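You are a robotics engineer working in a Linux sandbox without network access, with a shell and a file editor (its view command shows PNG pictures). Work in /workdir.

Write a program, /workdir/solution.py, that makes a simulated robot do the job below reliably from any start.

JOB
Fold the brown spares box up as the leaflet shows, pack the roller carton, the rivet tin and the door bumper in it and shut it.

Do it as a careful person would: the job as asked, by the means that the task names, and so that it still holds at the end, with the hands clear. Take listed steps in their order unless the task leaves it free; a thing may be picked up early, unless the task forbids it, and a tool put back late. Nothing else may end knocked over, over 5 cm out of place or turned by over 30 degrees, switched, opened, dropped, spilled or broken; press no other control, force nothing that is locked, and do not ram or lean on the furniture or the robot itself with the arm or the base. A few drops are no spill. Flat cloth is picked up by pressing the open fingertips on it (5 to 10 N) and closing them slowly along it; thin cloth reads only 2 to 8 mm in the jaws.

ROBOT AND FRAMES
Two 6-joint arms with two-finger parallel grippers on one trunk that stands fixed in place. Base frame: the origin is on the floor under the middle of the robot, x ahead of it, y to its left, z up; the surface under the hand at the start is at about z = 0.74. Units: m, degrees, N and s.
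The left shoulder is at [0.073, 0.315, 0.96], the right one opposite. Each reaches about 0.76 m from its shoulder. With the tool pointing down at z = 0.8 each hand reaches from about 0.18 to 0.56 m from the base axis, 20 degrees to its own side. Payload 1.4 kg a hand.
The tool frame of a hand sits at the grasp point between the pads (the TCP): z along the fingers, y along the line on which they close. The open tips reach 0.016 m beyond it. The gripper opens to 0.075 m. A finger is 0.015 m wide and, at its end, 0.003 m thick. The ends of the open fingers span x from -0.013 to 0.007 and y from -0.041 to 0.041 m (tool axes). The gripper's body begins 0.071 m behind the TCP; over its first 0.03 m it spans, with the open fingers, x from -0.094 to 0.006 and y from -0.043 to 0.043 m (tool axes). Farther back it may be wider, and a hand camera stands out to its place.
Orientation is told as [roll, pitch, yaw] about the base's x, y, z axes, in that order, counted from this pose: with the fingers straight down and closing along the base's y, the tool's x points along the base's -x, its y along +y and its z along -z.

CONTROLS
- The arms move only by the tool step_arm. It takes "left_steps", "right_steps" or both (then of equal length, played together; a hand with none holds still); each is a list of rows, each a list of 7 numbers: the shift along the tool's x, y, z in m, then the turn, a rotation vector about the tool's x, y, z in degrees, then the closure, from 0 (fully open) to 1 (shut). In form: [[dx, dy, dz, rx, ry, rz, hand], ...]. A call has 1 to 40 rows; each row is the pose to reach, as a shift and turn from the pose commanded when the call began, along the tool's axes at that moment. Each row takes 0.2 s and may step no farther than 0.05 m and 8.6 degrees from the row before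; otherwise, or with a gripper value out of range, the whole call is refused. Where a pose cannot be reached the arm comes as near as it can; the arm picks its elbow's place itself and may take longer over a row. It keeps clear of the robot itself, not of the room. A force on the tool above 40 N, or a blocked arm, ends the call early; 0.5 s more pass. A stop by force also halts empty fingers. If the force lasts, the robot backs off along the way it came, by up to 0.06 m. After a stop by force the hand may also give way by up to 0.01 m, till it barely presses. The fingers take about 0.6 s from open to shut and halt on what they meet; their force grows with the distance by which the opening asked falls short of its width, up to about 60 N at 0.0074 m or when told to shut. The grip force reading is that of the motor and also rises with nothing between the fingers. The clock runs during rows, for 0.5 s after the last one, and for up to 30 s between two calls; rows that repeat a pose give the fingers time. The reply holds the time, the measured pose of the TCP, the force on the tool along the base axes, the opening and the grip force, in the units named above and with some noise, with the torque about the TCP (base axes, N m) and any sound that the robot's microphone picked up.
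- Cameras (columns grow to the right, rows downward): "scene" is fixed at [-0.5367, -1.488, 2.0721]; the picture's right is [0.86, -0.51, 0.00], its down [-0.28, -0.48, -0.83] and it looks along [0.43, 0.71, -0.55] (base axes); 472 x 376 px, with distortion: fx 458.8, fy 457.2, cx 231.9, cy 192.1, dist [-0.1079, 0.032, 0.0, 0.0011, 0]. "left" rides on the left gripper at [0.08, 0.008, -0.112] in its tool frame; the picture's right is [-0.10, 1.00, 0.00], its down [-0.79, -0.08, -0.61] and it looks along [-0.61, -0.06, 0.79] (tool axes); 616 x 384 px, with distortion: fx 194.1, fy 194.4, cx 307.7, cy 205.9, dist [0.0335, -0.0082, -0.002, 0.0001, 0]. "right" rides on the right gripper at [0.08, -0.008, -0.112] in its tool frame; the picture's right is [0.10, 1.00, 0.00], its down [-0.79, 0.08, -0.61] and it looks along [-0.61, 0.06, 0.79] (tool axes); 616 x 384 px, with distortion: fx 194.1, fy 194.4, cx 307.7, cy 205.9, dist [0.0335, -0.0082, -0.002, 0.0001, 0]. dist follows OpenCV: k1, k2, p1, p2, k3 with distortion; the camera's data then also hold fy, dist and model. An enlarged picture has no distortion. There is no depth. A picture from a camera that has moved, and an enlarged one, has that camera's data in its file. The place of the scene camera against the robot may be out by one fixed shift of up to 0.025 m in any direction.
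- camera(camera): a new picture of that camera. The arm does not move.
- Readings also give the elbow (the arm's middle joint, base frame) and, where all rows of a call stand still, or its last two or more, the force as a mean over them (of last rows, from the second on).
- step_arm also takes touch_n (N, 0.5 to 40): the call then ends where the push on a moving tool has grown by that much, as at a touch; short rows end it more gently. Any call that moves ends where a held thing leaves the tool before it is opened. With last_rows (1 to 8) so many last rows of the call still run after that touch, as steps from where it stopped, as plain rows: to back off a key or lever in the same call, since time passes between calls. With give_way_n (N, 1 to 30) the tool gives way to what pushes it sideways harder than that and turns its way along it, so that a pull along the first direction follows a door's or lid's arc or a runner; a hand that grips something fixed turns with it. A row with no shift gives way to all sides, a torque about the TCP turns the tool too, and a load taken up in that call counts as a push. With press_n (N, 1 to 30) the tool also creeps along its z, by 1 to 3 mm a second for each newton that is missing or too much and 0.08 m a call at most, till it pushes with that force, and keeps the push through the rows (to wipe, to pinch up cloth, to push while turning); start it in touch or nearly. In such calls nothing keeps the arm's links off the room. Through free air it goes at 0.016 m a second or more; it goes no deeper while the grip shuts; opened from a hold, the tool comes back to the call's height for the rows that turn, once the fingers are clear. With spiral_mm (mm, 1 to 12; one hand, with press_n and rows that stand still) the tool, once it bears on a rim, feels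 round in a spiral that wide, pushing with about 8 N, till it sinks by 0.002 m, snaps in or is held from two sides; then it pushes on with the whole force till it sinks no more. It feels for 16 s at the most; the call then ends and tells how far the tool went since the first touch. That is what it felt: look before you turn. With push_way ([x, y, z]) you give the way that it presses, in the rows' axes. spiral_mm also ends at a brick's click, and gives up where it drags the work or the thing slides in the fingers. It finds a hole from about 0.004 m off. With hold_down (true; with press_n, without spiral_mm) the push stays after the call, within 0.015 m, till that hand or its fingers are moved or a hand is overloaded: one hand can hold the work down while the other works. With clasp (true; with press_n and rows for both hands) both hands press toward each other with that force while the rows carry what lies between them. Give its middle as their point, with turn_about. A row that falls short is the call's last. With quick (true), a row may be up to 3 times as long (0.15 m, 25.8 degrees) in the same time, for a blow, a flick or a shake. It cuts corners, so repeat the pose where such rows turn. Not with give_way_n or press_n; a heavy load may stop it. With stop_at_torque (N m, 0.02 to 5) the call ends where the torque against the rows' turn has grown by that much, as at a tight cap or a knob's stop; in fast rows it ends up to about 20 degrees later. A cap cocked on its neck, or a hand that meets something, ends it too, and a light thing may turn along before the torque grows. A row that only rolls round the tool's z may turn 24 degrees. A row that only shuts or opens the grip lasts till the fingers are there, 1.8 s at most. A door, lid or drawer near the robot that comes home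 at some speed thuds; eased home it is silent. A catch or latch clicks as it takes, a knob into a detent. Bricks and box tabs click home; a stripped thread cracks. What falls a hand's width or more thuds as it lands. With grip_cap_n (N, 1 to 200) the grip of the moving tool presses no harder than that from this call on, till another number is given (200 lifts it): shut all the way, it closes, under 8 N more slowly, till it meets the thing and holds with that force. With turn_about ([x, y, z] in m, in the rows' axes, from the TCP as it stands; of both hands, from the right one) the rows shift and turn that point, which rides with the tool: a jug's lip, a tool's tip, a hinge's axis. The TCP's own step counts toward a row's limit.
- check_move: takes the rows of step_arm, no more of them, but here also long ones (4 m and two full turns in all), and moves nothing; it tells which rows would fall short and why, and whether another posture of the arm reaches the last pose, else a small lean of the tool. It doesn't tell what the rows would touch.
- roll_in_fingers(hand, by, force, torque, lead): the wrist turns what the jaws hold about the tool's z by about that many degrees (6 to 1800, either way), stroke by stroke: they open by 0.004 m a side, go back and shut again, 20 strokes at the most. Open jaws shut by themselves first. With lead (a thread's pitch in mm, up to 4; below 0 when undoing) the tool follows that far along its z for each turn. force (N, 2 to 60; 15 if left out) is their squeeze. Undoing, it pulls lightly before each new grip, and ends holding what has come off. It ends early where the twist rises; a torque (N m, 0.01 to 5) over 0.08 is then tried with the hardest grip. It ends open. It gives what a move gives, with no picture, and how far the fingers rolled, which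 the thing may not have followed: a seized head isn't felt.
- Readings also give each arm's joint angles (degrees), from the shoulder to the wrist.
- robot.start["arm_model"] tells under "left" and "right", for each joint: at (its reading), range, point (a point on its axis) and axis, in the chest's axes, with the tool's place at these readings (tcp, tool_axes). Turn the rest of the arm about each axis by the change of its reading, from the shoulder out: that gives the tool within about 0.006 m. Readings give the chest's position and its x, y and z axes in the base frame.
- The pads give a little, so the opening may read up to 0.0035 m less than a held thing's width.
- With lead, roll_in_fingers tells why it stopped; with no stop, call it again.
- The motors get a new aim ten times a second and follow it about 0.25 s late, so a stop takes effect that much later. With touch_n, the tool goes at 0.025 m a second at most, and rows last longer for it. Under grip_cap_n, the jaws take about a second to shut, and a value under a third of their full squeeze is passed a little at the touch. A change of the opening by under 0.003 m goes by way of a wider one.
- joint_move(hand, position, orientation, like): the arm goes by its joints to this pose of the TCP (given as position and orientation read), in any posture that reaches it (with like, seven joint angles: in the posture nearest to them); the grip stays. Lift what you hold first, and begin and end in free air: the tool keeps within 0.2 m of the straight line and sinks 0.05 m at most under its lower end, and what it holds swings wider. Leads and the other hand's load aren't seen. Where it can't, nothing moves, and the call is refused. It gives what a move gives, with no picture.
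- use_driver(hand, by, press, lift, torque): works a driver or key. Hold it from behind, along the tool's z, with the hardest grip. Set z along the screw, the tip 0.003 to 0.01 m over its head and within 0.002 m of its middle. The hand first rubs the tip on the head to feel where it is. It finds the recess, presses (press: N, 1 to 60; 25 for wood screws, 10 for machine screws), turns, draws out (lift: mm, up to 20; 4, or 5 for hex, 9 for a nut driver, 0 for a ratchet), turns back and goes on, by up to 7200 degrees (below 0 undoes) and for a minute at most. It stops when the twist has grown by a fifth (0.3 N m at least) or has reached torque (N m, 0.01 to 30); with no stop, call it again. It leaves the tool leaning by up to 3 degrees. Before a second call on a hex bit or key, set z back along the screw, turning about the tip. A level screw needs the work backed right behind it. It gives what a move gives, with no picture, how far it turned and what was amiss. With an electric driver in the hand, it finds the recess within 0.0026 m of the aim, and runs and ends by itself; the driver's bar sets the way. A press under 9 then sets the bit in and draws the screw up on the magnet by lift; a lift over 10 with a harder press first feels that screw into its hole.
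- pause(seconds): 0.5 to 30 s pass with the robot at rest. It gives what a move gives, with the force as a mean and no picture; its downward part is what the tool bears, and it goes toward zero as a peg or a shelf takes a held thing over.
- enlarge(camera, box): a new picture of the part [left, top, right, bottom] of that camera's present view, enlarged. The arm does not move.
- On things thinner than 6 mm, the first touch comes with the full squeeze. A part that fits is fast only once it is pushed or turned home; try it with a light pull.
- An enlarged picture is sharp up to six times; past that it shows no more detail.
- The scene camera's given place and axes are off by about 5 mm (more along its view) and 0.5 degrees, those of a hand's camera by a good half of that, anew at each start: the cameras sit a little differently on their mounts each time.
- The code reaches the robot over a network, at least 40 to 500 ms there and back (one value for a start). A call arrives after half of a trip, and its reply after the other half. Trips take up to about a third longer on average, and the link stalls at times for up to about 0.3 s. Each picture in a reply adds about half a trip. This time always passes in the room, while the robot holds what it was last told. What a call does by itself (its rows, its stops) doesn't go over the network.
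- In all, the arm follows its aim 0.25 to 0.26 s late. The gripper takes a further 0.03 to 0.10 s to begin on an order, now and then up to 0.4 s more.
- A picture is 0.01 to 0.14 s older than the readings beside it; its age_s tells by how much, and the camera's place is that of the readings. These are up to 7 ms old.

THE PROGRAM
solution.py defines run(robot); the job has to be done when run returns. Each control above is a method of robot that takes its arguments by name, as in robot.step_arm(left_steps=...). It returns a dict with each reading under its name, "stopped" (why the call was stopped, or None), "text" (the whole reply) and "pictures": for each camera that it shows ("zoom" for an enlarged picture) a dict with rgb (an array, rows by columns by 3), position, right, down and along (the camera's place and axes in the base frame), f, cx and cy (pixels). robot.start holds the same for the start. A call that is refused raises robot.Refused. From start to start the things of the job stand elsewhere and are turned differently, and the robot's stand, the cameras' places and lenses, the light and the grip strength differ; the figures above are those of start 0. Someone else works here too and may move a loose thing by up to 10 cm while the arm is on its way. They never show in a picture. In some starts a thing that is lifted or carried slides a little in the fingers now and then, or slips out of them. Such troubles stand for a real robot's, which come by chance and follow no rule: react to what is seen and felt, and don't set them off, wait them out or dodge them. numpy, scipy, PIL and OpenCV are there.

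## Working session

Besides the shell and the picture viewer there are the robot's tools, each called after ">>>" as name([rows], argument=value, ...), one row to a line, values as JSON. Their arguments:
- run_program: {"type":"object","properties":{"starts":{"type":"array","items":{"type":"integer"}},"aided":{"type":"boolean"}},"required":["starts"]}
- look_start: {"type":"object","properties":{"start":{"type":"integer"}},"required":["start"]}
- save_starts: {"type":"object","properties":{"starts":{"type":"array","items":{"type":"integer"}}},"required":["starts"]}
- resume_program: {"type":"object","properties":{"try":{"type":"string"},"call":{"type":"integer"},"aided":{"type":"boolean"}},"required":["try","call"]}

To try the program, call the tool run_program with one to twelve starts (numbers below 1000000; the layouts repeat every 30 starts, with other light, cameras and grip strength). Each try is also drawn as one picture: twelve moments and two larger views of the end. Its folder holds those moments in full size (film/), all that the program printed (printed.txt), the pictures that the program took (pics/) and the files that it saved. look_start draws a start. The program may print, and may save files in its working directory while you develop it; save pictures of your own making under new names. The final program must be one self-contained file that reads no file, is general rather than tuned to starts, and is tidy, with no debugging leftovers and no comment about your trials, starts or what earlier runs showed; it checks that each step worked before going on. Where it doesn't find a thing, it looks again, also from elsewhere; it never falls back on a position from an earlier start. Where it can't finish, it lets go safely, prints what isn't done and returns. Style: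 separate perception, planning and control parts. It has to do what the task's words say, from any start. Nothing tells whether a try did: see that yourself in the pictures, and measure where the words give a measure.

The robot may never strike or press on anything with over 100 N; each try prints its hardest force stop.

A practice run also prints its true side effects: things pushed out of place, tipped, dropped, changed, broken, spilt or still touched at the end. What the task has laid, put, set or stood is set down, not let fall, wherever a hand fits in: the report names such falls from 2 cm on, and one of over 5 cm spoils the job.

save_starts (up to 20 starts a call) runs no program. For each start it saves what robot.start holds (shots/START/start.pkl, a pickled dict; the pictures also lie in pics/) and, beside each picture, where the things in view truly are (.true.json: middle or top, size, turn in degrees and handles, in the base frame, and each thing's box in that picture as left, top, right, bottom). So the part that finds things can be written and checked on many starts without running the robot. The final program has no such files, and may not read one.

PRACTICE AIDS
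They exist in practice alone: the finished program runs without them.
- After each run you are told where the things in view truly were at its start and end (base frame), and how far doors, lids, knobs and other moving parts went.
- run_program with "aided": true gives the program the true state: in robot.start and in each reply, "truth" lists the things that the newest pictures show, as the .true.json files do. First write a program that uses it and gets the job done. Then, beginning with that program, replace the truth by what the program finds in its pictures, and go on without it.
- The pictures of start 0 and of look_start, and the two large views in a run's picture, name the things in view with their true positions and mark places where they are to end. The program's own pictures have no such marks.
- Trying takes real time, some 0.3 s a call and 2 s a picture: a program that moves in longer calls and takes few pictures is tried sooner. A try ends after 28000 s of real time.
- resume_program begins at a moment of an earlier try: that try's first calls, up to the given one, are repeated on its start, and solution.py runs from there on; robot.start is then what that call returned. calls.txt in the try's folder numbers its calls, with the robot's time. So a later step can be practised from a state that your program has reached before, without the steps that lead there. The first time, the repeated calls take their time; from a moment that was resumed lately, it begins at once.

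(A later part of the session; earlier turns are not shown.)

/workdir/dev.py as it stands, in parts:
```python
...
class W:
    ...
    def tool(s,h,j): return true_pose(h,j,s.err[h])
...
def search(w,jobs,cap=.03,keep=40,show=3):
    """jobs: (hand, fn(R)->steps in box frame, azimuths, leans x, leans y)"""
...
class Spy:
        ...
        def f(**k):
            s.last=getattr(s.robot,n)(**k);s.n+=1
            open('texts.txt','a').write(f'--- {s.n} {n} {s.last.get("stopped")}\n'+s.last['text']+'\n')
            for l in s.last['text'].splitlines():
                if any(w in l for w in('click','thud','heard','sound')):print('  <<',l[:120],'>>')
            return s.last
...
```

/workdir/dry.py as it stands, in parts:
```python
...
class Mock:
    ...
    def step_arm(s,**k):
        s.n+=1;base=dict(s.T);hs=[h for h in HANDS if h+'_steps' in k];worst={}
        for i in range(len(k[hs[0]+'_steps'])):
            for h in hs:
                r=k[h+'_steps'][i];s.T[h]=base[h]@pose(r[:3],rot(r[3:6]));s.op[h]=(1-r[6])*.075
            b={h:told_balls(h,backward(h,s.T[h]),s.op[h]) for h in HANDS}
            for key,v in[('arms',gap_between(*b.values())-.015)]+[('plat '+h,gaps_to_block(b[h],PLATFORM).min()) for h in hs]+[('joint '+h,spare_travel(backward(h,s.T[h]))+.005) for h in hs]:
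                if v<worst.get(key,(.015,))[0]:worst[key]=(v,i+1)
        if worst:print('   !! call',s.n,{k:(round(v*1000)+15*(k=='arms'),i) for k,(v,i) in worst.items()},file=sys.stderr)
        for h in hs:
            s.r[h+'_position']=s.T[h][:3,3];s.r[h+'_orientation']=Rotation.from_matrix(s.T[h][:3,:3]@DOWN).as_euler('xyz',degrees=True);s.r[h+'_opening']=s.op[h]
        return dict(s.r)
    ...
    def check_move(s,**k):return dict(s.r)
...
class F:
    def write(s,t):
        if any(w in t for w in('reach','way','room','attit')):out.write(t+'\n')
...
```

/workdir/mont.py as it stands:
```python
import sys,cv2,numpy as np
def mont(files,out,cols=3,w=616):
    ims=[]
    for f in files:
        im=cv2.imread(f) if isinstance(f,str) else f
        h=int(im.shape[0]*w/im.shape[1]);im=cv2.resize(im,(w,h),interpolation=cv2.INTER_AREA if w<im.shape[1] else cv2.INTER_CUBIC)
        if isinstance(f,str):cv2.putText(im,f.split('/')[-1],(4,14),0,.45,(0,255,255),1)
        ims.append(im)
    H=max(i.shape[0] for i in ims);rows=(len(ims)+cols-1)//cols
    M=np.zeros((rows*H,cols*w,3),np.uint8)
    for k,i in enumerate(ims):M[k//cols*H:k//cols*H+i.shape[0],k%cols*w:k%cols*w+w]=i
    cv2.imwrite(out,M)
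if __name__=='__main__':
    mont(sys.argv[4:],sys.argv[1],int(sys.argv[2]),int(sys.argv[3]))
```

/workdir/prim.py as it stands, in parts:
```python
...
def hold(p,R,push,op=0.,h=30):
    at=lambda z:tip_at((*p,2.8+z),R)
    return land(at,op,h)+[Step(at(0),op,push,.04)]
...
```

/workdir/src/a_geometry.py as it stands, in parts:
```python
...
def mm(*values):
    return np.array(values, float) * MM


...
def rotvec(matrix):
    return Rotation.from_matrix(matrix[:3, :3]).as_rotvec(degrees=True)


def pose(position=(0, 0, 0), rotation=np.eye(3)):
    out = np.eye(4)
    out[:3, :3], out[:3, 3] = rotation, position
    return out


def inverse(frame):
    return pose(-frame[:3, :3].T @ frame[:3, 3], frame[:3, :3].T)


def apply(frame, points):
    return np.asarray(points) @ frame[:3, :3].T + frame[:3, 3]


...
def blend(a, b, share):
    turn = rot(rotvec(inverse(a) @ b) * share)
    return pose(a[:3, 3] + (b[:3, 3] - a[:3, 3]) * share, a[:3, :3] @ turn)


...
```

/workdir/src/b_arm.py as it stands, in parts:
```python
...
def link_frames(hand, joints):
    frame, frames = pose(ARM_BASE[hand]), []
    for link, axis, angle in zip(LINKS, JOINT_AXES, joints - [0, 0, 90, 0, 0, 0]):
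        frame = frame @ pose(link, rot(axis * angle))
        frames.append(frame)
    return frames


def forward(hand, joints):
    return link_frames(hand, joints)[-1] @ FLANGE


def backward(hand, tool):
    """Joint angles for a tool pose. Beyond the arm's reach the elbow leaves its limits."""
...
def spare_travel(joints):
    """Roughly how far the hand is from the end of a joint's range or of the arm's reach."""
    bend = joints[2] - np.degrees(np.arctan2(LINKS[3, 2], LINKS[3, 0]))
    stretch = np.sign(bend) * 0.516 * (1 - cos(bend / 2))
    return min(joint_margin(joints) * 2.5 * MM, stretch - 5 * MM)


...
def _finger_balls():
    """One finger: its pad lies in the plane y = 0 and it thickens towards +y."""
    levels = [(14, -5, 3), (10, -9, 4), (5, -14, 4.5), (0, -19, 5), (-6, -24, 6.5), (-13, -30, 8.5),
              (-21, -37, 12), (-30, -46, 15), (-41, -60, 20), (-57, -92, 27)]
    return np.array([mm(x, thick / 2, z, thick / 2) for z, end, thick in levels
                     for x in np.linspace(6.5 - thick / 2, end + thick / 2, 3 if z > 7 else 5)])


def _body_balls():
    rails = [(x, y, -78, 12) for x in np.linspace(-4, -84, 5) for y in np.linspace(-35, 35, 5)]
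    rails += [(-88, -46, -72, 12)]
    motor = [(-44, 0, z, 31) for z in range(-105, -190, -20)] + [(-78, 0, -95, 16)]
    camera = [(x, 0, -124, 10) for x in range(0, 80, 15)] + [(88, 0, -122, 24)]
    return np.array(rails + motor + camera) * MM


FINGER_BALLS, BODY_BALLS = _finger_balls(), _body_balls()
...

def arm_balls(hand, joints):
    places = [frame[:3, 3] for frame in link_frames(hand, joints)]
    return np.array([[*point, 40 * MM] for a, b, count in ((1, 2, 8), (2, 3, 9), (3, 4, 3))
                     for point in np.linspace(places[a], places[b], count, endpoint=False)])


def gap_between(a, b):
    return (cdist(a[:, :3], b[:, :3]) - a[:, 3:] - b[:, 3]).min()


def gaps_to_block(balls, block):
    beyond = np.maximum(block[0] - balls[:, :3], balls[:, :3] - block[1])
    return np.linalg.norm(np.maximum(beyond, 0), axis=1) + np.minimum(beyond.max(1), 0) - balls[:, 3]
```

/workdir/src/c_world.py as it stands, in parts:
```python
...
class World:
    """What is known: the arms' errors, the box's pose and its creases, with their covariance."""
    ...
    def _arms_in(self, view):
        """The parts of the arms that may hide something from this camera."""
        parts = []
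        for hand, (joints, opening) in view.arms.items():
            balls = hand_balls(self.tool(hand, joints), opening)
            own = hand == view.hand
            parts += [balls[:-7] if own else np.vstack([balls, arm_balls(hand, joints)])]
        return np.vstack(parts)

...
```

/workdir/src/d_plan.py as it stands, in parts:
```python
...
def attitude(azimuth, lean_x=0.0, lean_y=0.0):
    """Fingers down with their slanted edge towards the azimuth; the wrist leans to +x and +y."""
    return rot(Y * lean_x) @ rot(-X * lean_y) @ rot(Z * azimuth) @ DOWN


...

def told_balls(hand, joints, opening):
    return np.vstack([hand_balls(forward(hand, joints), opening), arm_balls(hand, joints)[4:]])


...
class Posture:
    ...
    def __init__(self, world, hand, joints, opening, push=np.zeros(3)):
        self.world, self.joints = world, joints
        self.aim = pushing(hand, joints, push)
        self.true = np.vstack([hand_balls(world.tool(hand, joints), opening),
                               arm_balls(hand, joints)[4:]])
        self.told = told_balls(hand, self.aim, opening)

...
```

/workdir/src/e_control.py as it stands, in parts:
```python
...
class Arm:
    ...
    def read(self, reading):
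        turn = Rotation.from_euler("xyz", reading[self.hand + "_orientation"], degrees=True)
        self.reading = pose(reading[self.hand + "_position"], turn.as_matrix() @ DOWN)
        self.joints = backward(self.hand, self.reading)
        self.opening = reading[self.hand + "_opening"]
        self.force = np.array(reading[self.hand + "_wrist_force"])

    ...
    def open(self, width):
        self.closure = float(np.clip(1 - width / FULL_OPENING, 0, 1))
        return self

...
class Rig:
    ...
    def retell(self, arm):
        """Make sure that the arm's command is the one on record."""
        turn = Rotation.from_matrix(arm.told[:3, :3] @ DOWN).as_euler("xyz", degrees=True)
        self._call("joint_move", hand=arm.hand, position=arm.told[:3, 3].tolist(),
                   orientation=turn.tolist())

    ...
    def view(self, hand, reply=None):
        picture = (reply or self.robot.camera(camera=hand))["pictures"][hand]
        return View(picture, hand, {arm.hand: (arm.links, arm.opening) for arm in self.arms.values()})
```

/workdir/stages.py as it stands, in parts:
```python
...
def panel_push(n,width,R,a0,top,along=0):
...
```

>>> resume_program(try="043_start24", call=99, aided=true)

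```text
start 24: the program crashed; ended at 375 s after 27 calls; force stops 0; side effects: wp box lid is still touched; wp box left dust is still touched; picture: runs/044_start24/film.png
truly, at the start (base frame, m): brown spares box middle [0.443, 0.001, 0.741], turned -176.0 degrees; roller carton middle [0.434, 0.289, 0.751], turned -118.0 degrees; brown spares box inside top [0.443, 0.0, 0.743], turned -176.0 degrees; rivet tin middle [0.554, 0.323, 0.75], turned -109.0 degrees; door bumper middle [0.408, -0.417, 0.75], turned 85.0 degrees; brown spares box right front ear middle [0.319, 0.096, 0.741], turned to -0.0 degrees (shut 90.0, open 0.0); brown spares box wall top middle [0.435, 0.134, 0.741], turned to -0.0 degrees (shut 90.0, open 0.0); brown spares box inner wall middle [0.433, 0.164, 0.741], turned to -0.0 degrees (shut 90.0, open 0.0); brown spares box front wall middle [0.437, 0.104, 0.741], turned to -0.0 degrees (shut 90.0, open 0.0); brown spares box right side middle [0.325, -0.006, 0.741], turned to 0.0 degrees (shut 90.0, open 0.0); brown spares box right back ear middle [0.332, -0.109, 0.741], turned to 0.0 degrees (shut 90.0, open 0.0); brown spares box right lid wing middle [0.35, -0.21, 0.741], turned to 0.0 degrees (shut 90.0, open 0.0); brown spares box back wall middle [0.45, -0.102, 0.741], turned to -0.0 degrees (shut 90.0, open 0.0); brown spares box left front ear middle [0.554, 0.111, 0.741], turned to -0.0 degrees (shut 90.0, open 0.0); brown spares box lid middle [0.457, -0.2, 0.741], turned to 0.0 degrees (shut 90.0, open 0.0); brown spares box left side middle [0.561, 0.009, 0.741], turned to 0.0 degrees (shut 90.0, open 0.0)
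truly, at the end (base frame, m): brown spares box middle [0.374, 0.076, 0.742], turned 177.0 degrees; roller carton middle [0.434, 0.289, 0.751], turned -118.0 degrees; brown spares box inside top [0.374, 0.075, 0.743], turned 177.0 degrees; rivet tin middle [0.554, 0.323, 0.75], turned -109.0 degrees; door bumper middle [0.407, -0.421, 0.75], turned 85.0 degrees; brown spares box back wall middle [0.369, -0.027, 0.741], turned to -0.1 degrees (shut 90.0, open 0.0); brown spares box left lid wing middle [0.458, -0.133, 0.76], turned to 64.2 degrees (shut 90.0, open 0.0); brown spares box lid middle [0.363, -0.125, 0.741], turned to 0.1 degrees (shut 90.0, open 0.0); brown spares box right back ear middle [0.306, 0.0, 0.769], turned to 76.6 degrees (shut 90.0, open 0.0); brown spares box left back ear middle [0.433, -0.007, 0.769], turned to 76.9 degrees (shut 90.0, open 0.0); brown spares box right lid wing middle [0.256, -0.122, 0.746], turned to 12.1 degrees (shut 90.0, open 0.0); brown spares box lid flap middle [0.358, -0.217, 0.747], turned to 13.4 degrees (shut 90.0, open 0.0); brown spares box right side middle [0.283, 0.082, 0.768], turned to 88.8 degrees (shut 90.0, open 0.0); brown spares box left side middle [0.466, 0.071, 0.768], turned to 88.8 degrees (shut 90.0, open 0.0); brown spares box inner wall middle [0.378, 0.146, 0.77], turned to 99.1 degrees (shut 90.0, open 0.0); brown spares box wall top middle [0.379, 0.15, 0.795], turned to 80.0 degrees (shut 90.0, open 0.0)
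truly, parts that move: brown spares box right front ear turns from 90 (shut) to 0 (open) degrees: -0 at the start, -0 to 91.4 on the way, 89.6 at the end; brown spares box wall top turns from 90 (shut) to 0 (open) degrees: -0 at the start, -0 to 98.2 on the way, 80 at the end; brown spares box inner wall turns from 90 (shut) to 0 (open) degrees: -0 at the start, -0 to 105.9 on the way, 99.1 at the end; brown spares box front wall turns from 90 (shut) to 0 (open) degrees: -0 at the start, -0 to 90.6 on the way, 89.6 at the end; brown spares box right side turns from 90 (shut) to 0 (open) degrees: 0 at the start, 0 to 90.9 on the way, 88.8 at the end; brown spares box right back ear turns from 90 (shut) to 0 (open) degrees: 0 at the start, 0 to 81.7 on the way, 76.6 at the end; brown spares box right lid wing turns from 90 (shut) to 0 (open) degrees: 0 at the start, 0 to 31.8 on the way, 12.1 at the end; brown spares box back wall turns from 90 (shut) to 0 (open) degrees: -0 at the start, -0.4 to 2.5 on the way, -0.1 at the end
[63. 23. -8. 18.] tip [-0.5 59.  18.1] f [ 1.  2. -7.] op 22 [90.5, 86.6, 75.4, 90.0, 90.0, 89.1, 89.1] box [ 2. -8.] 0
[ 70.  22. -13.  13.] tip [-1.4 65.4 20.3] f [ 1.  5. -9.] op 16 [90.6, 70.9, 101.1, 91.4, 91.4, 88.5, 88.6] box [  2. -10.] 0
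[ 74.  23. -16.  11.] tip [-1.5 72.  12.7] f [ 1.  6. -7.] op 14 [90.5, 74.3, 105.9, 90.0, 90.0, 88.5, 88.5] box [ 3. -9.] 0
  << heard: click, click >>
[ 70.  19. -22.  19.] tip [-2.1 72.   4. ] f [ 0.  3. -7.] op 23 [90.5, 79.8, 100.6, 90.0, 90.0, 88.8, 88.8] box [ 5. -7.] -1
rel tip [-3.4 78.8 85.8] f [ 0. -0.  1.] op 44 [89.6, 79.9, 99.2, 89.6, 89.6, 88.8, 88.8] box [ 3. -5.] 0
saved inner at call 106
drag [382.   37.3] -4.0
drag [380.9  75.2] -2.2
  look r 0.82 134 [-0.3  1.5 -0.3]
pinch tip [ 109.8 -214.9   13.8] f [ -2.  -0. -18.] op 41 [25.0] box [-4.  0.] 0
rel tip [ 113.8 -217.3   54. ] f [-0. -0.  1.] op 67 [8.6] box [-5.  1.] -1
  look r 0.78 119 [-1.9 -5.1  0.1]
pinch tip [-100.2 -218.6   15.3] f [ -0.   0. -20.] op 52 [31.8] box [-0.  0.] 0
rel tip [-106.4 -216.2   57.4] f [ 0. -0. -1.] op 68 [12.1] box [-0.  0.] 0
Traceback (most recent call last):
  File "solution.py", line 6, in run
    front5(lab);lidparts(lab)
                ~~~~~~~~^^^^^
  File "/workdir/stages.py", line 119, in lidparts
    lab.run(R,S).wait(35*(n!='flap'));L.brace(R,18);lab.go('top',R,[n],grip_cap_n=200)
                                                    ~~~~~~^^^^^^^^^^^^^^^^^^^^^^^^^^^^
  File "/workdir/dev.py", line 105, in go
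    s.rig.play(**o);s.peek()
    ~~~~~~~~~~^^^^^
  File "/workdir/src/e_control.py", line 143, in play
    raise Trouble(f"a move was cut short ({why})")
d_plan.Trouble: a move was cut short (right hand out of reach, approached as far as the arm can: row 17 (row 17: the arm would meet the other arm; short by 0.009 m and 0.0 degrees))
```

```bash
cd /workdir && grep -A26 -E '^--- (12[0-9]) step' runs/044_start24/texts.txt | grep -E '^---|position|orient|opening|joint angles' | grep -v chest | tail -27; tail -8 runs/044_start24/calls.txt | cut -c1-200; python mont.py /tmp/m.png 2 700 runs/044_start24/film/11* $(ls runs/044_start24/pics/*right.png | tail -1)
```

```text
left_position: [0.362, -0.0705, 0.8371]
left_orientation: [-3.0, -20.4, -82.7]
left_opening: 0.0499
left_joint angles: [48.8, 44.8, 0.0, 74.6, 45.1, 76.3, -32.5]
right_position: [0.5026, -0.1687, 0.7943]
right_orientation: [0.9, -27.1, 71.8]
right_opening: 0.0
right_joint angles: [12.4, 43.8, 0.0, 87.5, 34.9, 66.4, -56.7]
--- 124 step_arm None
left_position: [0.3599, -0.0718, 0.7615]
left_orientation: [-2.6, -19.4, -83.2]
left_opening: 0.0499
left_joint angles: [49.4, 52.1, 0.0, 79.5, 33.5, 77.2, -32.5]
right_position: [0.5028, -0.1688, 0.7944]
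right_orientation: [0.9, -27.1, 71.8]
right_opening: 0.0
right_joint angles: [12.4, 43.8, 0.0, 87.5, 34.9, 66.4, -56.7]
--- 125 camera None
--- 126 step_arm None
left_position: [0.3622, -0.0711, 0.7617]
left_orientation: [-1.7, -19.2, -83.3]
left_opening: 0.0497
left_joint angles: [49.5, 52.0, 0.0, 79.7, 33.1, 78.0, -32.5]
right_position: [0.4672, -0.1675, 0.7915]
right_orientation: [1.5, -26.5, 71.8]
right_opening: 0.0
right_joint angles: [13.8, 38.0, 0.0, 98.4, 30.1, 66.9, -55.6]
119 348.7 s camera
120 356.9 s step_arm
121 359.6 s step_arm
122 362.3 s step_arm
123 366.3 s step_arm
124 370.0 s step_arm
125 370.2 s camera
126 374.8 s step_arm
```

View /tmp/m.png

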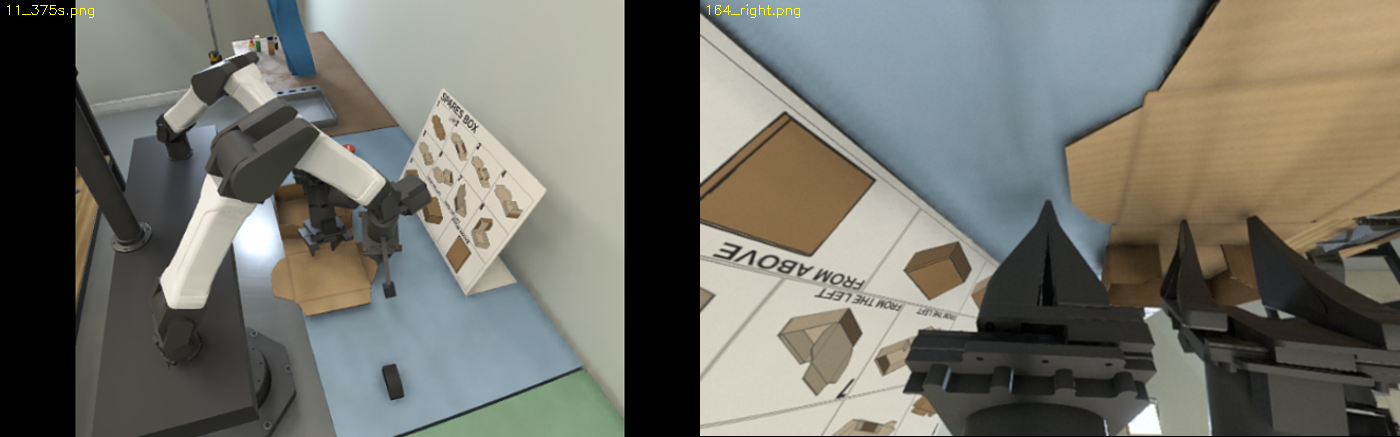

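```bash
cd /workdir && cat > solution.py <<'E'
import sys
sys.path.insert(0,'/workdir')
from stages import *
def run(robot):
    w=World();rig=Rig(robot,w);L,R=rig.arms.values();rnd=np.random.default_rng(int(abs(L.joints[0])*100));out=[]
    R.told=pose([.33,-.33,.95],attitude(0));rig.retell(R)
    for att in((0,0,15),(-80,0,20),(50,-5,5),(-100,10,10)):
        L.told=pose([.37,.06,.85],attitude(*att));rig.retell(L)
        for k in range(22):
            A=attitude(rnd.uniform(-50,130),rnd.uniform(-15,15),rnd.uniform(-40,5));d=rnd.uniform(-60,60);d=np.array([sin(d),-cos(d),0]);c=np.array([.37+rnd.uniform(-.04,.04),.06,.85+rnd.uniform(-.04,.04)])
            def B(s):return told_balls('right',backward('right',pose(c+d*s,A)),.075)
            BL=told_balls('left',backward('left',L.told),.075)
            s=.4
            while s>0 and gap_between(B(s),BL)>.055:s-=.004
            T=[pose(c+d*(s-i*.003),A) for i in range(36)]
            if min(spare_travel(backward('right',t)) for t in T[::7])<.005 or min(gaps_to_block(B(q),PLATFORM).min() for q in(s,s-.1))<.01:continue
            T=[pose(-Y*.08)@T[0]]+T
            rows=[[*map(float,(inverse(R.told)@t)[:3,3]),*map(float,rotvec(inverse(R.told)@t)),0] for t in T]
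            r=robot.check_move(right_steps=rows);out.append((L.told,L.reading,T,r['text']))
    pickle.dump(out,open('C.pkl','wb'));print(len(out),out[0][3][:400])
E
```

```text
(no output)
```

>>> run_program(starts=[24], aided=true)

```text
start 24: the program ran to its end; ended at 29 s after 69 calls; force stops 0; side effects: none; picture: runs/045_start24/film.png
truly, at the start (base frame, m): brown spares box middle [0.443, 0.001, 0.741], turned -176.0 degrees; roller carton middle [0.434, 0.289, 0.751], turned -118.0 degrees; brown spares box inside top [0.443, 0.0, 0.743], turned -176.0 degrees; rivet tin middle [0.554, 0.323, 0.75], turned -109.0 degrees; door bumper middle [0.408, -0.417, 0.75], turned 85.0 degrees; brown spares box right front ear middle [0.319, 0.096, 0.741], turned to -0.0 degrees (shut 90.0, open 0.0); brown spares box wall top middle [0.435, 0.134, 0.741], turned to -0.0 degrees (shut 90.0, open 0.0); brown spares box inner wall middle [0.433, 0.164, 0.741], turned to -0.0 degrees (shut 90.0, open 0.0); brown spares box front wall middle [0.437, 0.104, 0.741], turned to -0.0 degrees (shut 90.0, open 0.0); brown spares box right side middle [0.325, -0.006, 0.741], turned to 0.0 degrees (shut 90.0, open 0.0); brown spares box right back ear middle [0.332, -0.109, 0.741], turned to 0.0 degrees (shut 90.0, open 0.0); brown spares box right lid wing middle [0.35, -0.21, 0.741], turned to 0.0 degrees (shut 90.0, open 0.0); brown spares box back wall middle [0.45, -0.102, 0.741], turned to -0.0 degrees (shut 90.0, open 0.0); brown spares box left front ear middle [0.554, 0.111, 0.741], turned to -0.0 degrees (shut 90.0, open 0.0); brown spares box lid middle [0.457, -0.2, 0.741], turned to 0.0 degrees (shut 90.0, open 0.0); brown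 spares box left side middle [0.561, 0.009, 0.741], turned to 0.0 degrees (shut 90.0, open 0.0)
truly, at the end (base frame, m): brown spares box middle [0.443, 0.001, 0.741], turned -176.0 degrees; roller carton middle [0.434, 0.289, 0.751], turned -118.0 degrees; brown spares box inside top [0.443, 0.0, 0.743], turned -176.0 degrees; door bumper middle [0.408, -0.417, 0.75], turned 85.0 degrees; brown spares box right front ear middle [0.319, 0.096, 0.741], turned to -0.0 degrees (shut 90.0, open 0.0); brown spares box front wall middle [0.437, 0.104, 0.741], turned to -0.0 degrees (shut 90.0, open 0.0); brown spares box right side middle [0.325, -0.006, 0.741], turned to 0.0 degrees (shut 90.0, open 0.0); brown spares box wall top middle [0.435, 0.134, 0.741], turned to -0.0 degrees (shut 90.0, open 0.0); brown spares box inner wall middle [0.433, 0.164, 0.741], turned to -0.0 degrees (shut 90.0, open 0.0); brown spares box right back ear middle [0.332, -0.109, 0.741], turned to 0.0 degrees (shut 90.0, open 0.0); brown spares box back wall middle [0.45, -0.102, 0.741], turned to -0.0 degrees (shut 90.0, open 0.0); brown spares box left front ear middle [0.554, 0.111, 0.741], turned to -0.0 degrees (shut 90.0, open 0.0); brown spares box left side middle [0.561, 0.009, 0.741], turned to 0.0 degrees (shut 90.0, open 0.0); brown spares box right lid wing middle [0.35, -0.21, 0.741], turned to 0.0 degrees (shut 90.0, open 0.0); brown spares box lid flap middle [0.463, -0.293, 0.741], turned to 0.0 degrees (shut 90.0, open 0.0); brown spares box left back ear middle [0.568, -0.093, 0.741], turned to 0.0 degrees (shut 90.0, open 0.0)
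truly, parts that move: brown spares box right front ear turns from 90 (shut) to 0 (open) degrees: -0 at the start, -0 to -0 on the way, -0 at the end; brown spares box wall top turns from 90 (shut) to 0 (open) degrees: -0 at the start, -0 to -0 on the way, -0 at the end; brown spares box inner wall turns from 90 (shut) to 0 (open) degrees: -0 at the start, -0 to -0 on the way, -0 at the end; brown spares box front wall turns from 90 (shut) to 0 (open) degrees: -0 at the start, -0 to -0 on the way, -0 at the end; brown spares box right side turns from 90 (shut) to 0 (open) degrees: 0 at the start, 0 to 0 on the way, 0 at the end; brown spares box right back ear turns from 90 (shut) to 0 (open) degrees: 0 at the start, 0 to 0 on the way, 0 at the end; brown spares box right lid wing turns from 90 (shut) to 0 (open) degrees: 0 at the start, 0 to 0 on the way, 0 at the end; brown spares box back wall turns from 90 (shut) to 0 (open) degrees: -0 at the start, -0 to -0 on the way, -0 at the end
64 every row is in reach
```

```bash
cd /workdir && cat > t_gap.py <<'E'
from dev import *
import re
O=pickle.load(open('runs/045_start24/C.pkl','rb'))
nf=len(FINGER_BALLS)*2
def part(i):
    i-=nf
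    return 'fing' if i<0 else 'rail' if i<26 else 'motor' if i<32 else 'cam' if i<39 else 'arm%d'%(i-39+4)
res=[]
for Lt,Lr,T,txt in O:
    m=re.findall(r'rows? (\d+)',txt);k=int(m[0])-1 if m else len(T)-1
    a=told_balls('right',backward('right',T[k]),.075);b=told_balls('left',backward('left',Lt),.075)
    D=cdist(a[:,:3],b[:,:3])-a[:,3:]-b[:,3];i,j=np.unravel_index(D.argmin(),D.shape)
    res.append((round(D.min()*1000),part(i)+'/'+part(j),'' if m else 'none','' if 'other arm' in txt or not m else txt[:60]))
print(' | '.join(' '.join(map(str,r)) for r in sorted(res)))
print([o[3][:200] for o in O if 'other' in o[3]][:2])
E
python t_gap.py
```

```text
-29 cam/rail none  | -26 rail/cam   | -22 rail/fing none  | -20 fing/fing none  | -20 fing/motor none  | -19 fing/fing   | -19 fing/fing   | -19 fing/fing none  | -19 fing/rail   | -19 rail/fing none  | -19 rail/fing none  | -18 fing/fing none  | -18 fing/rail none  | -18 rail/fing   | -17 fing/cam none  | -17 fing/fing   | -17 fing/fing none  | -17 fing/rail none  | -16 cam/cam none  | -16 fing/fing   | -16 fing/fing   | -16 fing/fing none  | -16 fing/fing none  | -16 fing/motor none  | -16 fing/rail none  | -16 fing/rail none  | -16 rail/fing none  | -16 rail/rail   | -16 rail/rail   | -16 rail/rail none  | -15 cam/cam none  | -15 fing/fing   | -15 fing/fing   | -15 fing/fing none  | -15 fing/rail   | -15 rail/cam none  | -15 rail/fing   | -14 fing/rail none  | -14 fing/rail none  | -14 fing/rail none  | -14 fing/rail none  | -13 fing/rail none  | -13 fing/rail none  | -13 rail/fing none  | -12 motor/cam none  | -12 rail/fing   | -11 fing/cam none  | -11 fing/fing none  | -10 cam/fing none  | -9 rail/rail   | -7 fing/fing   | -5 fing/rail   | 0 fing/fing none  | 0 rail/fing   | 4 fing/rail   | 5 fing/fing   | 6 fing/fing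   | 6 motor/fing   | 10 rail/fing   | 18 cam/cam none  | 22 fing/fing   | 26 rail/fing   | 29 rail/fing   | 30 fing/fing  
['right hand would fall short: row 35, 36, 37 (row 35: the arm would meet the other arm; short by 0.005 m and 0.0 degrees; no clear posture reaches the last pose from here; it does with the tool turned ', 'right hand would fall short: row 37 (row 37: the arm would meet the other arm; short by 0.004 m and 0.0 degrees; no clear posture reaches the last pose from here; it does with the tool turned by [12.0']
```

```bash
cd /workdir && cat > t_gap.py <<'E'
from dev import *
import re
from scipy.optimize import differential_evolution
O=pickle.load(open('runs/045_start24/C.pkl','rb'))
D=[]
for Lt,Lr,T,txt in O:
    m=re.findall(r'rows? (\d+)',txt);k=int(m[0])-1 if m else len(T)-1
    D.append((Lt,blend(T[k],T[k-1],.5*bool(m)),bool(m)))
def chain(h,T):
    P=[f[:3,3] for f in link_frames(h,backward(h,T))][1:5]+[T[:3,3]]
    return np.vstack([np.linspace(a,b,20,endpoint=False) for a,b in zip(P,P[1:])]+[P[-1]])
r=[]
for a,b,hit in D:
    d=cdist(chain('left',a),chain('right',b));i,j=np.unravel_index(d.argmin(),d.shape);r.append((round(d.min()*1000),'H' if hit else '-',round(i/20,1),round(j/20,1)))
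print(' | '.join(' '.join(map(str,x)) for x in sorted(r)))
E
python t_gap.py
```

```text
28 - 4.0 3.9 | 30 H 3.8 4.0 | 32 H 3.8 4.0 | 33 - 4.0 4.0 | 34 - 4.0 4.0 | 39 - 4.0 4.0 | 40 - 4.0 3.8 | 41 - 3.8 4.0 | 41 - 4.0 4.0 | 41 - 4.0 4.0 | 44 - 3.9 4.0 | 47 - 4.0 4.0 | 48 - 4.0 4.0 | 49 - 4.0 3.9 | 49 - 4.0 4.0 | 54 - 3.8 4.0 | 56 - 3.9 4.0 | 63 - 3.9 4.0 | 65 H 4.0 3.9 | 68 - 4.0 4.0 | 69 - 4.0 4.0 | 70 - 4.0 4.0 | 72 - 4.0 4.0 | 74 H 4.0 3.9 | 79 - 3.8 4.0 | 84 - 3.8 4.0 | 85 - 3.8 4.0 | 89 - 4.0 4.0 | 89 H 3.9 4.0 | 90 - 3.8 4.0 | 90 H 3.9 4.0 | 91 - 4.0 4.0 | 91 - 4.0 4.0 | 92 - 4.0 4.0 | 92 - 4.0 4.0 | 93 - 4.0 4.0 | 94 - 4.0 4.0 | 100 - 4.0 4.0 | 101 H 4.0 4.0 | 103 H 4.0 4.0 | 104 H 3.8 4.0 | 107 H 4.0 4.0 | 112 - 4.0 4.0 | 114 - 4.0 4.0 | 114 H 4.0 3.9 | 115 - 4.0 4.0 | 117 - 4.0 4.0 | 121 H 4.0 4.0 | 122 H 4.0 4.0 | 126 H 3.8 4.0 | 126 H 4.0 3.8 | 126 H 4.0 3.9 | 127 H 3.4 3.0 | 129 H 3.0 3.0 | 131 H 3.0 3.2 | 132 H 2.0 1.9 | 134 H 1.8 2.1 | 138 H 4.0 4.0 | 140 H 3.2 3.0 | 147 H 3.0 3.0 | 147 H 4.0 3.8 | 151 H 2.3 2.0 | 152 H 3.2 3.0 | 169 H 3.6 4.0
```

```bash
cd /workdir && python - <<'E'
s=open('solution.py').read()
s=s.replace("((0,0,15),(-80,0,20),(50,-5,5),(-100,10,10))","((0,0,15),(-80,0,20),(50,-5,5),(-100,10,10),(0,0,-10),(-40,-20,0),(0,20,30),(60,-20,25),(-90,0,0),(0,0,45))").replace("range(22)","range(40)").replace(">.055",">.07").replace("i*.003","i*.004").replace("s-.1)","s-.14)").replace(";print(len(out),out[0][3][:400])",";print(len(out))")
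s=s.replace("rig.retell(L)\n","rig.retell(L);print(np.abs(np.delete(robot.pause(seconds=.5)['left_joint angles'],2)-L.joints).round())\n")
open('solution.py','w').write(s)
E
```

```text
(no output)
```

>>> run_program(starts=[24], aided=true)

```text
start 24: the program ran to its end; ended at 132 s after 333 calls; force stops 0; side effects: none; picture: runs/046_start24/film.png
truly, at the start (base frame, m): brown spares box middle [0.443, 0.001, 0.741], turned -176.0 degrees; roller carton middle [0.434, 0.289, 0.751], turned -118.0 degrees; brown spares box inside top [0.443, 0.0, 0.743], turned -176.0 degrees; rivet tin middle [0.554, 0.323, 0.75], turned -109.0 degrees; door bumper middle [0.408, -0.417, 0.75], turned 85.0 degrees; brown spares box right front ear middle [0.319, 0.096, 0.741], turned to -0.0 degrees (shut 90.0, open 0.0); brown spares box wall top middle [0.435, 0.134, 0.741], turned to -0.0 degrees (shut 90.0, open 0.0); brown spares box inner wall middle [0.433, 0.164, 0.741], turned to -0.0 degrees (shut 90.0, open 0.0); brown spares box front wall middle [0.437, 0.104, 0.741], turned to -0.0 degrees (shut 90.0, open 0.0); brown spares box right side middle [0.325, -0.006, 0.741], turned to 0.0 degrees (shut 90.0, open 0.0); brown spares box right back ear middle [0.332, -0.109, 0.741], turned to 0.0 degrees (shut 90.0, open 0.0); brown spares box right lid wing middle [0.35, -0.21, 0.741], turned to 0.0 degrees (shut 90.0, open 0.0); brown spares box back wall middle [0.45, -0.102, 0.741], turned to -0.0 degrees (shut 90.0, open 0.0); brown spares box left front ear middle [0.554, 0.111, 0.741], turned to -0.0 degrees (shut 90.0, open 0.0); brown spares box lid middle [0.457, -0.2, 0.741], turned to 0.0 degrees (shut 90.0, open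 0.0); brown spares box left side middle [0.561, 0.009, 0.741], turned to 0.0 degrees (shut 90.0, open 0.0)
truly, at the end (base frame, m): brown spares box middle [0.443, 0.001, 0.741], turned -176.0 degrees; roller carton middle [0.434, 0.289, 0.751], turned -118.0 degrees; brown spares box inside top [0.443, 0.0, 0.743], turned -176.0 degrees; rivet tin middle [0.554, 0.323, 0.75], turned -109.0 degrees; door bumper middle [0.408, -0.417, 0.75], turned 85.0 degrees; brown spares box right front ear middle [0.319, 0.096, 0.741], turned to -0.0 degrees (shut 90.0, open 0.0); brown spares box front wall middle [0.437, 0.104, 0.741], turned to -0.0 degrees (shut 90.0, open 0.0); brown spares box right side middle [0.325, -0.006, 0.741], turned to 0.0 degrees (shut 90.0, open 0.0); brown spares box wall top middle [0.435, 0.134, 0.741], turned to -0.0 degrees (shut 90.0, open 0.0); brown spares box inner wall middle [0.433, 0.164, 0.741], turned to -0.0 degrees (shut 90.0, open 0.0); brown spares box right back ear middle [0.332, -0.109, 0.741], turned to 0.0 degrees (shut 90.0, open 0.0); brown spares box back wall middle [0.45, -0.102, 0.741], turned to -0.0 degrees (shut 90.0, open 0.0); brown spares box left front ear middle [0.554, 0.111, 0.741], turned to -0.0 degrees (shut 90.0, open 0.0); brown spares box left side middle [0.561, 0.009, 0.741], turned to 0.0 degrees (shut 90.0, open 0.0); brown spares box right lid wing middle [0.35, -0.21, 0.741], turned to 0.0 degrees (shut 90.0, open 0.0); brown spares box lid flap middle [0.463, -0.293, 0.741], turned to 0.0 degrees (shut 90.0, open 0.0)
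truly, parts that move: brown spares box right front ear turns from 90 (shut) to 0 (open) degrees: -0 at the start, -0 to -0 on the way, -0 at the end; brown spares box wall top turns from 90 (shut) to 0 (open) degrees: -0 at the start, -0 to -0 on the way, -0 at the end; brown spares box inner wall turns from 90 (shut) to 0 (open) degrees: -0 at the start, -0 to -0 on the way, -0 at the end; brown spares box front wall turns from 90 (shut) to 0 (open) degrees: -0 at the start, -0 to -0 on the way, -0 at the end; brown spares box right side turns from 90 (shut) to 0 (open) degrees: 0 at the start, 0 to 0 on the way, 0 at the end; brown spares box right back ear turns from 90 (shut) to 0 (open) degrees: 0 at the start, 0 to 0 on the way, 0 at the end; brown spares box right lid wing turns from 90 (shut) to 0 (open) degrees: 0 at the start, 0 to 0 on the way, 0 at the end; brown spares box back wall turns from 90 (shut) to 0 (open) degrees: -0 at the start, -0 to -0 on the way, -0 at the end
[59.  0.  0.  0. 90. 61.]
[70.  0.  0.  0. 90. 86.]
[ 62.   0.   0.   0.  90. 160.]
[ 74.   0.   0.   0.  90. 124.]
[74.  0.  0.  0. 90. 75.]
[86.  0.  0.  0. 90.  4.]
[43.  0.  0.  0. 90. 49.]
[ 50.   0.   0.   0.  90. 169.]
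[84.  0.  0.  0. 90. 94.]
[38.  0.  0.  0. 90. 52.]
312
```

```bash
cd /workdir && cat > t_gap.py <<'E'
from dev import *
import re
O=pickle.load(open('runs/045_start24/C.pkl','rb'))+pickle.load(open('runs/046_start24/C.pkl','rb'))
FL,FR,hit=[],[],[]
for Lt,Lr,T,txt in O:
    m=re.findall(r'rows? (\d+)',txt);k=int(m[0])-1 if m else len(T)-1
    if m and('other arm' not in txt or k<2):continue
    for t,h in [(blend(T[k],T[k-1],.5*bool(m)),bool(m))]+[(T[q],False) for q in (k-6,k-12) if q>0]:
        for F,hd,tt in((FL,'left',Lt),(FR,'right',t)):F.append(link_frames(hd,backward(hd,tt))[:5]+[tt])
        hit.append(h)
FL,FR,hit=map(np.array,(FL,FR,hit));print(len(hit),hit.sum())
def fit(own,x0):
    def gap(x,full=False):
        x=x.reshape(-1,7);P=np.concatenate([np.linspace(c[:3],c[3:6],5) for c in x]);r=np.repeat(x[:,6],5);o=np.repeat(own,5)
        a,b=[np.einsum('nkij,kj->nki',F[:,o,:3,:3],P)+F[:,o,:3,3]*1000 for F in(FL,FR)]
        d=(np.linalg.norm(a[:,:,None]-b[:,None],axis=-1)-r[:,None]-r).reshape(len(a),-1)
        if full:k=d.argmin(1);return np.sort([k//len(r)//5,k%len(r)//5],0).T
        return d.min(1)
    x0=np.array(x0,float).ravel()
    def res(x):g=gap(x);return np.r_[np.where(hit,g,np.minimum(g,0)),(x-x0)*.03]
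    s=least_squares(res,x0,loss='soft_l1',f_scale=3,max_nfev=40);g=gap(s.x)
    print(s.x.reshape(-1,7).round(),np.percentile(g[hit],[0,5,25,50,75,95,100]),np.sort(g[~hit])[:5],*map(lambda a:a.tolist(),np.unique(gap(s.x,True)[hit],axis=0,return_counts=True)))
fit([2,3,5,5],[[100,0,60,245,0,60,48],[74,0,0,74,0,60,42],[-44,0,-90,-44,0,-150,48],[-20,0,-75,-70,0,-75,40]])
E
python t_gap.py
```

```text
1109 209Traceback (most recent call last):
  File "/workdir/t_gap.py", line 23, in <module>
    fit([2,3,5,5],[[100,0,60,245,0,60,48],[74,0,0,74,0,60,42],[-44,0,-90,-44,0,-150,48],[-20,0,-75,-70,0,-75,40]])
    ~~~^^^^^^^^^^^^^^^^^^^^^^^^^^^^^^^^^^^^^^^^^^^^^^^^^^^^^^^^^^^^^^^^^^^^^^^^^^^^^^^^^^^^^^^^^^^^^^^^^^^^^^^^^^^
  File "/workdir/t_gap.py", line 21, in fit
    s=least_squares(res,x0,loss='soft_l1',f_scale=3,max_nfev=40);g=gap(s.x)
    return func(*args, **kwargs)
    vector_fun = VectorFunction(
        fun_wrapped,
    ...<6 lines>...
        workers=workers
    )
    self._update_fun()
    ~~~~~~~~~~~~~~~~^^
    self.f = self.fun_wrapped(xp_copy(self.x))
             ~~~~~~~~~~~~~~~~^^^^^^^^^^^^^^^^^
    return np.atleast_1d(self.fun(x))
                         ~~~~~~~~^^^
    return self.f(x, *self.args, **self.kwargs)
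           ~~~~~~^^^^^^^^^^^^^^^^^^^^^^^^^^^^^^
  File "/workdir/t_gap.py", line 20, in res
    def res(x):g=gap(x);return np.r_[np.where(hit,g,np.minimum(g,0)),(x-x0)*.03]
                 ~~~^^^
  File "/workdir/t_gap.py", line 15, in gap
    a,b=[np.einsum('nkij,kj->nki',F[:,o,:3,:3],P)+F[:,o,:3,3]*1000 for F in(FL,FR)]
         ~~~~~~~~~~~~~~~~~~~~~~~~~~~~~~~~~~~~~~~~^~~~~~~~~~~~~~~~~
ValueError: operands could not be broadcast together with shapes (1109,20,3) (20,1109,3) 
```

```bash
cd /workdir && sed -i 's/F\[:,o,:3,3\]/F[:,o][...,:3,3]/' t_gap.py && time python t_gap.py 2>&1 | tail -8
```

```text
1109 209
[[  88.   85.   90.  262.    1.   72.   44.]
 [ 209.  -29. -283.   74.    1.   79.   28.]
 [ -41.    6.  -57.  -56.   -4. -172.   26.]
 [   4.    2. -121.  -63.    6. -100.   30.]] [-16.2  -7.3  -2.8   0.    3.4   9.6  43.5] [-5.5 -5.2 -4.  -3.5 -2.9] [[0, 0], [0, 1], [1, 1], [1, 2], [1, 3], [2, 3], [3, 3]] [10, 41, 92, 19, 30, 8, 9]
real	0m20.218s
user	0m18.644s
sys	0m4.638s
```

```bash
cd /workdir && sed -i '$d' t_gap.py && sed -i 's/(x-x0)\*.03\]/(x-x0)*.1]/' t_gap.py && cat >> t_gap.py <<'E'
fit([2,2,3,3,5,5],[[100,0,60,245,0,60,40],[245,-20,60,245,20,60,40],[74,0,0,74,0,70,35],[10,0,20,74,0,60,35],[-44,0,-100,-44,0,-180,36],[-10,0,-85,-78,0,-85,30]])
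fit([2,3,5,5],[[100,0,60,245,0,60,45],[74,0,0,74,0,60,42],[-44,0,-100,-44,0,-180,36],[-10,0,-85,-78,0,-85,30]])
E
time python t_gap.py 2>&1 | tail -12; python - <<'E'
import cv2
a=cv2.imread('/workdir/runs/044_start24/film/11_375s.png');print(a.shape);h,w=a.shape[:2]
cv2.imwrite('/tmp/m.png',cv2.resize(a[int(h*.25):int(h*.75),int(w*.28):int(w*.68)],(800,620),interpolation=cv2.INTER_CUBIC))
E
```

```text
1109 209
[[  85.   17.   68.  244.   10.   43.   31.]
 [ 262.  -35.   66.  248.   47.   72.   17.]
 [  43.   -1.  -14.   73.    1.   67.   33.]
 [  40.  -37.   83.   15.    5.  127.   -7.]
 [-104.  -21.  -78.  -82.   67.  -77.    5.]
 [  46.   -3. -132. -102.   22. -100.    4.]] [-9.6 -6.3 -1.8  0.   2.6  8.1 18.6] [-6.9 -5.5 -4.5 -2.5 -2. ] [[0, 2], [0, 3], [1, 2], [1, 3], [2, 2], [2, 3], [2, 4], [2, 5], [4, 4], [4, 5], [5, 5]] [1, 8, 22, 10, 108, 21, 18, 11, 3, 6, 1]
[[  96.    2.   79.  264.    3.   70.   46.]
 [  30.   -2.  -26.   76.    2.   79.   27.]
 [ -57.    0. -134.  -46.    3. -182.   29.]
 [  25.    0. -137.  -97.   33.  -79.   11.]] [-13.5  -7.7  -3.2   0.3   3.5  11.   41.2] [-6.5 -3.9 -2.6 -2.3 -2.3] [[0, 1], [1, 1], [1, 2], [1, 3], [2, 3], [3, 3]] [41, 103, 24, 22, 14, 5]
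(400, 640, 3)
real	1m17.933s
user	1m10.644s
sys	0m13.527s
```

View /tmp/m.png

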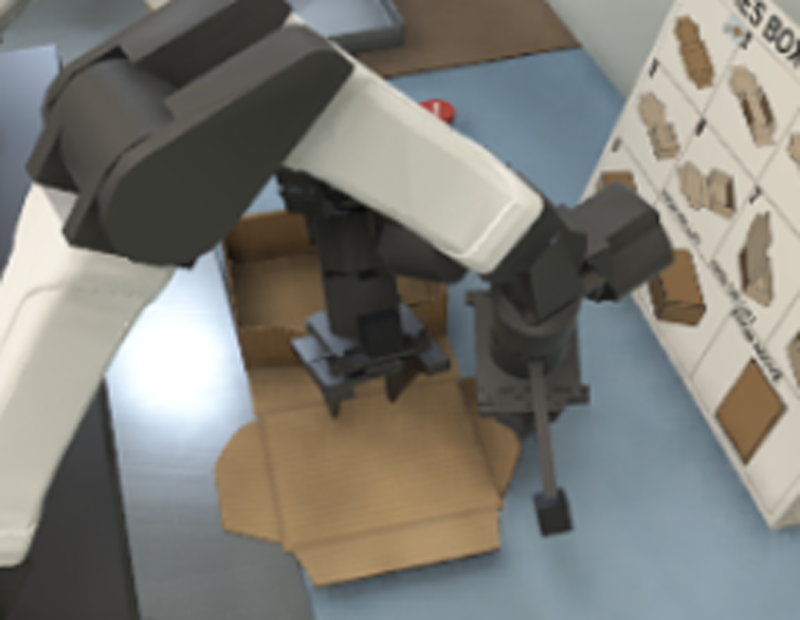

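```bash
cd /workdir && python - <<'E'
s=open('src/b_arm.py').read()
a=s.index('def arm_balls');b=s.index('def gap_between')
s=s[:a]+'''def arm_balls(hand, joints):
    """The forearm and the wrist with its motor."""
    frames = link_frames(hand, joints)
    return np.vstack([carried(frames[2], FOREARM_BALLS), carried(frames[3], WRIST_BALLS)])


'''+s[b:]
a=s.index('def _body_balls');b=s.index('def arm_balls')
s=s[:a]+'''FINGER_BALLS = _finger_balls()
BODY_BALLS = mm(*[(x, y, -78, 12) for x in np.linspace(-4, -84, 5) for y in np.linspace(-35, 35, 5)],
                *[(-44, 0, z, 31) for z in range(-105, -190, -20)],
                (-88, -46, -72, 12), (-88, 46, -78, 12), (-78, 0, -95, 16))
CAMERA_BALLS = mm(*[(x, 0, -124, 10) for x in range(0, 80, 15)], (88, 0, -122, 24))
FOREARM_BALLS = mm((0, 0, 0, 50), *[(x, 0, 60, 38) for x in range(45, 246, 25)])
WRIST_BALLS = mm((40, 0, 0, 36), (74, 0, 35, 34), (74, 0, 67, 34))
PLATFORM = mm((-300, -440, 820), (160, 440, 860))


def carried(frame, balls):
    return np.column_stack([apply(frame, balls[:, :3]), balls[:, 3]])


def hand_balls(tool, opening, camera=True):
    finger = FINGER_BALLS + [0, opening / 2, 0, 0]
    parts = [finger, finger * [1, -1, 1, 1], BODY_BALLS] + [CAMERA_BALLS] * camera
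    return carried(tool, np.vstack(parts))


'''+s[b:]
open('src/b_arm.py','w').write(s)
s=open('src/c_world.py').read()
s=s.replace('''            balls = hand_balls(self.tool(hand, joints), opening)
            own = hand == view.hand
            parts += [balls[:-7] if own else np.vstack([balls, arm_balls(hand, joints)])]
''','''            other = hand != view.hand
            parts += [hand_balls(self.tool(hand, joints), opening, camera=other)]
            parts += [arm_balls(hand, joints)] * other
''')
open('src/c_world.py','w').write(s)
s=open('src/d_plan.py').read()
s=s.replace('''def told_balls(hand, joints, opening):
    return np.vstack([hand_balls(forward(hand, joints), opening), arm_balls(hand, joints)[4:]])
''','''def told_balls(hand, joints):
    """The parts that the robot keeps apart, where it takes them to be."""
    return np.vstack([carried(forward(hand, joints), BODY_BALLS), arm_balls(hand, joints)])
''').replace("arm_balls(hand, joints)[4:]])","arm_balls(hand, joints)])").replace("told_balls(hand, self.aim, opening)","told_balls(hand, self.aim)")
open('src/d_plan.py','w').write(s)
s=open('dry.py').read()
s=s.replace("told_balls(h,backward(h,s.T[h]),s.op[h])","told_balls(h,backward(h,s.T[h]))").replace("gap_between(*b.values())-.015)","gap_between(*b.values()))").replace("+15*(k=='arms')","")
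open('dry.py','w').write(s)
E
cat > t_gap.py <<'E'
from dev import *
import re
O=pickle.load(open('runs/045_start24/C.pkl','rb'))+pickle.load(open('runs/046_start24/C.pkl','rb'))
g=[]
for Lt,Lr,T,txt in O:
    m=re.findall(r'rows? (\d+)',txt)
    if not m or 'other arm' not in txt or int(m[0])<3:continue
    k=int(m[0])-1;g.append(gap_between(told_balls('left',backward('left',Lt)),told_balls('right',backward('right',blend(T[k],T[k-1],.5)))))
print(np.percentile(g,[0,5,25,50,75,95,98,100])*1000)
E
python t_gap.py
```

```text
[-26.5 -18.6  -9.4  -2.7   2.6  10.9  15.7  45.9]
```

```bash
cd /workdir && cat > t1.py <<'E'
from stages import *
w=W();w.box=pose([.38,.08,.74]);w.angles={'front':90,'top':80,'inner':100,'side+':89,'side-':89,'front ear+':90,'front ear-':90,'back ear+':77,'back ear-':77,'flap':13}
for n,top,al,hp,az,ly in(('wing+',152,-25,(-20,-145),(60,90),(-25,-35)),('wing-',152,-25,(20,-145),(70,90,110),(-25,-35)),('flap',125,0,(0,-180),(0,),(-42,))):
    print(n)
    search(w,[('right',lambda R:panel_push(n,45,R,10,top,al)[0][2:],az,(-12,0,12),ly),('left',lambda R:hold(hp,R,(0,0,-18),0)[-1:],(-90,-60,-30,0,30),(-15,0,15),(15,25,35))],show=4)
E
python t1.py
```

```text
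wing+
gap 40 ((60, 0, -35), {'jo': 45, 'pl': 205, 'ta': 44, 'bo': 31, 'th': 58}) ((-90, -15, 25), {'jo': 151, 'pl': 77, 'ta': 44, 'bo': 33, 'th': 277})
gap 31 ((60, 0, -25), {'jo': 38, 'pl': 205, 'ta': 48, 'bo': 35, 'th': 59}) ((-90, -15, 25), {'jo': 151, 'pl': 77, 'ta': 44, 'bo': 33, 'th': 277})
gap 28 ((60, 0, -35), {'jo': 45, 'pl': 205, 'ta': 44, 'bo': 31, 'th': 58}) ((-90, -15, 15), {'jo': 116, 'pl': 85, 'ta': 46, 'bo': 43, 'th': 280})
gap 47 ((60, 0, -35), {'jo': 45, 'pl': 205, 'ta': 44, 'bo': 31, 'th': 58}) ((-90, -15, 35), {'jo': 141, 'pl': 73, 'ta': 41, 'bo': 21, 'th': 273})
wing-
gap 27 ((70, 12, -35), {'jo': 79, 'pl': 31, 'ta': 42, 'bo': 29, 'th': 222}) ((0, 0, 15), {'jo': 44, 'pl': 124, 'ta': 46, 'bo': 26, 'th': 162})
gap 25 ((90, 12, -35), {'jo': 71, 'pl': 41, 'ta': 44, 'bo': 31, 'th': 237}) ((0, 0, 15), {'jo': 44, 'pl': 124, 'ta': 46, 'bo': 26, 'th': 162})
gap 22 ((90, 12, -35), {'jo': 71, 'pl': 41, 'ta': 44, 'bo': 31, 'th': 237}) ((0, -15, 15), {'jo': 92, 'pl': 91, 'ta': 46, 'bo': 29, 'th': 191})
gap 22 ((70, 12, -35), {'jo': 79, 'pl': 31, 'ta': 42, 'bo': 29, 'th': 222}) ((0, -15, 15), {'jo': 92, 'pl': 91, 'ta': 46, 'bo': 29, 'th': 191})
flap
gap 54 ((0, 0, -42), {'jo': 103, 'pl': 103, 'ta': 35, 'bo': 41, 'th': 155}) ((0, -15, 15), {'jo': 81, 'pl': 71, 'ta': 46, 'bo': 43, 'th': 210})
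gap 54 ((0, -12, -42), {'jo': 99, 'pl': 84, 'ta': 36, 'bo': 41, 'th': 182}) ((0, -15, 15), {'jo': 81, 'pl': 71, 'ta': 46, 'bo': 43, 'th': 210})
gap 55 ((0, 0, -42), {'jo': 103, 'pl': 103, 'ta': 35, 'bo': 41, 'th': 155}) ((-90, 0, 35), {'jo': 102, 'pl': 128, 'ta': 44, 'bo': 41, 'th': 232})
gap 60 ((0, -12, -42), {'jo': 99, 'pl': 84, 'ta': 36, 'bo': 41, 'th': 182}) ((0, 0, 15), {'jo': 37, 'pl': 104, 'ta': 46, 'bo': 42, 'th': 181})
```

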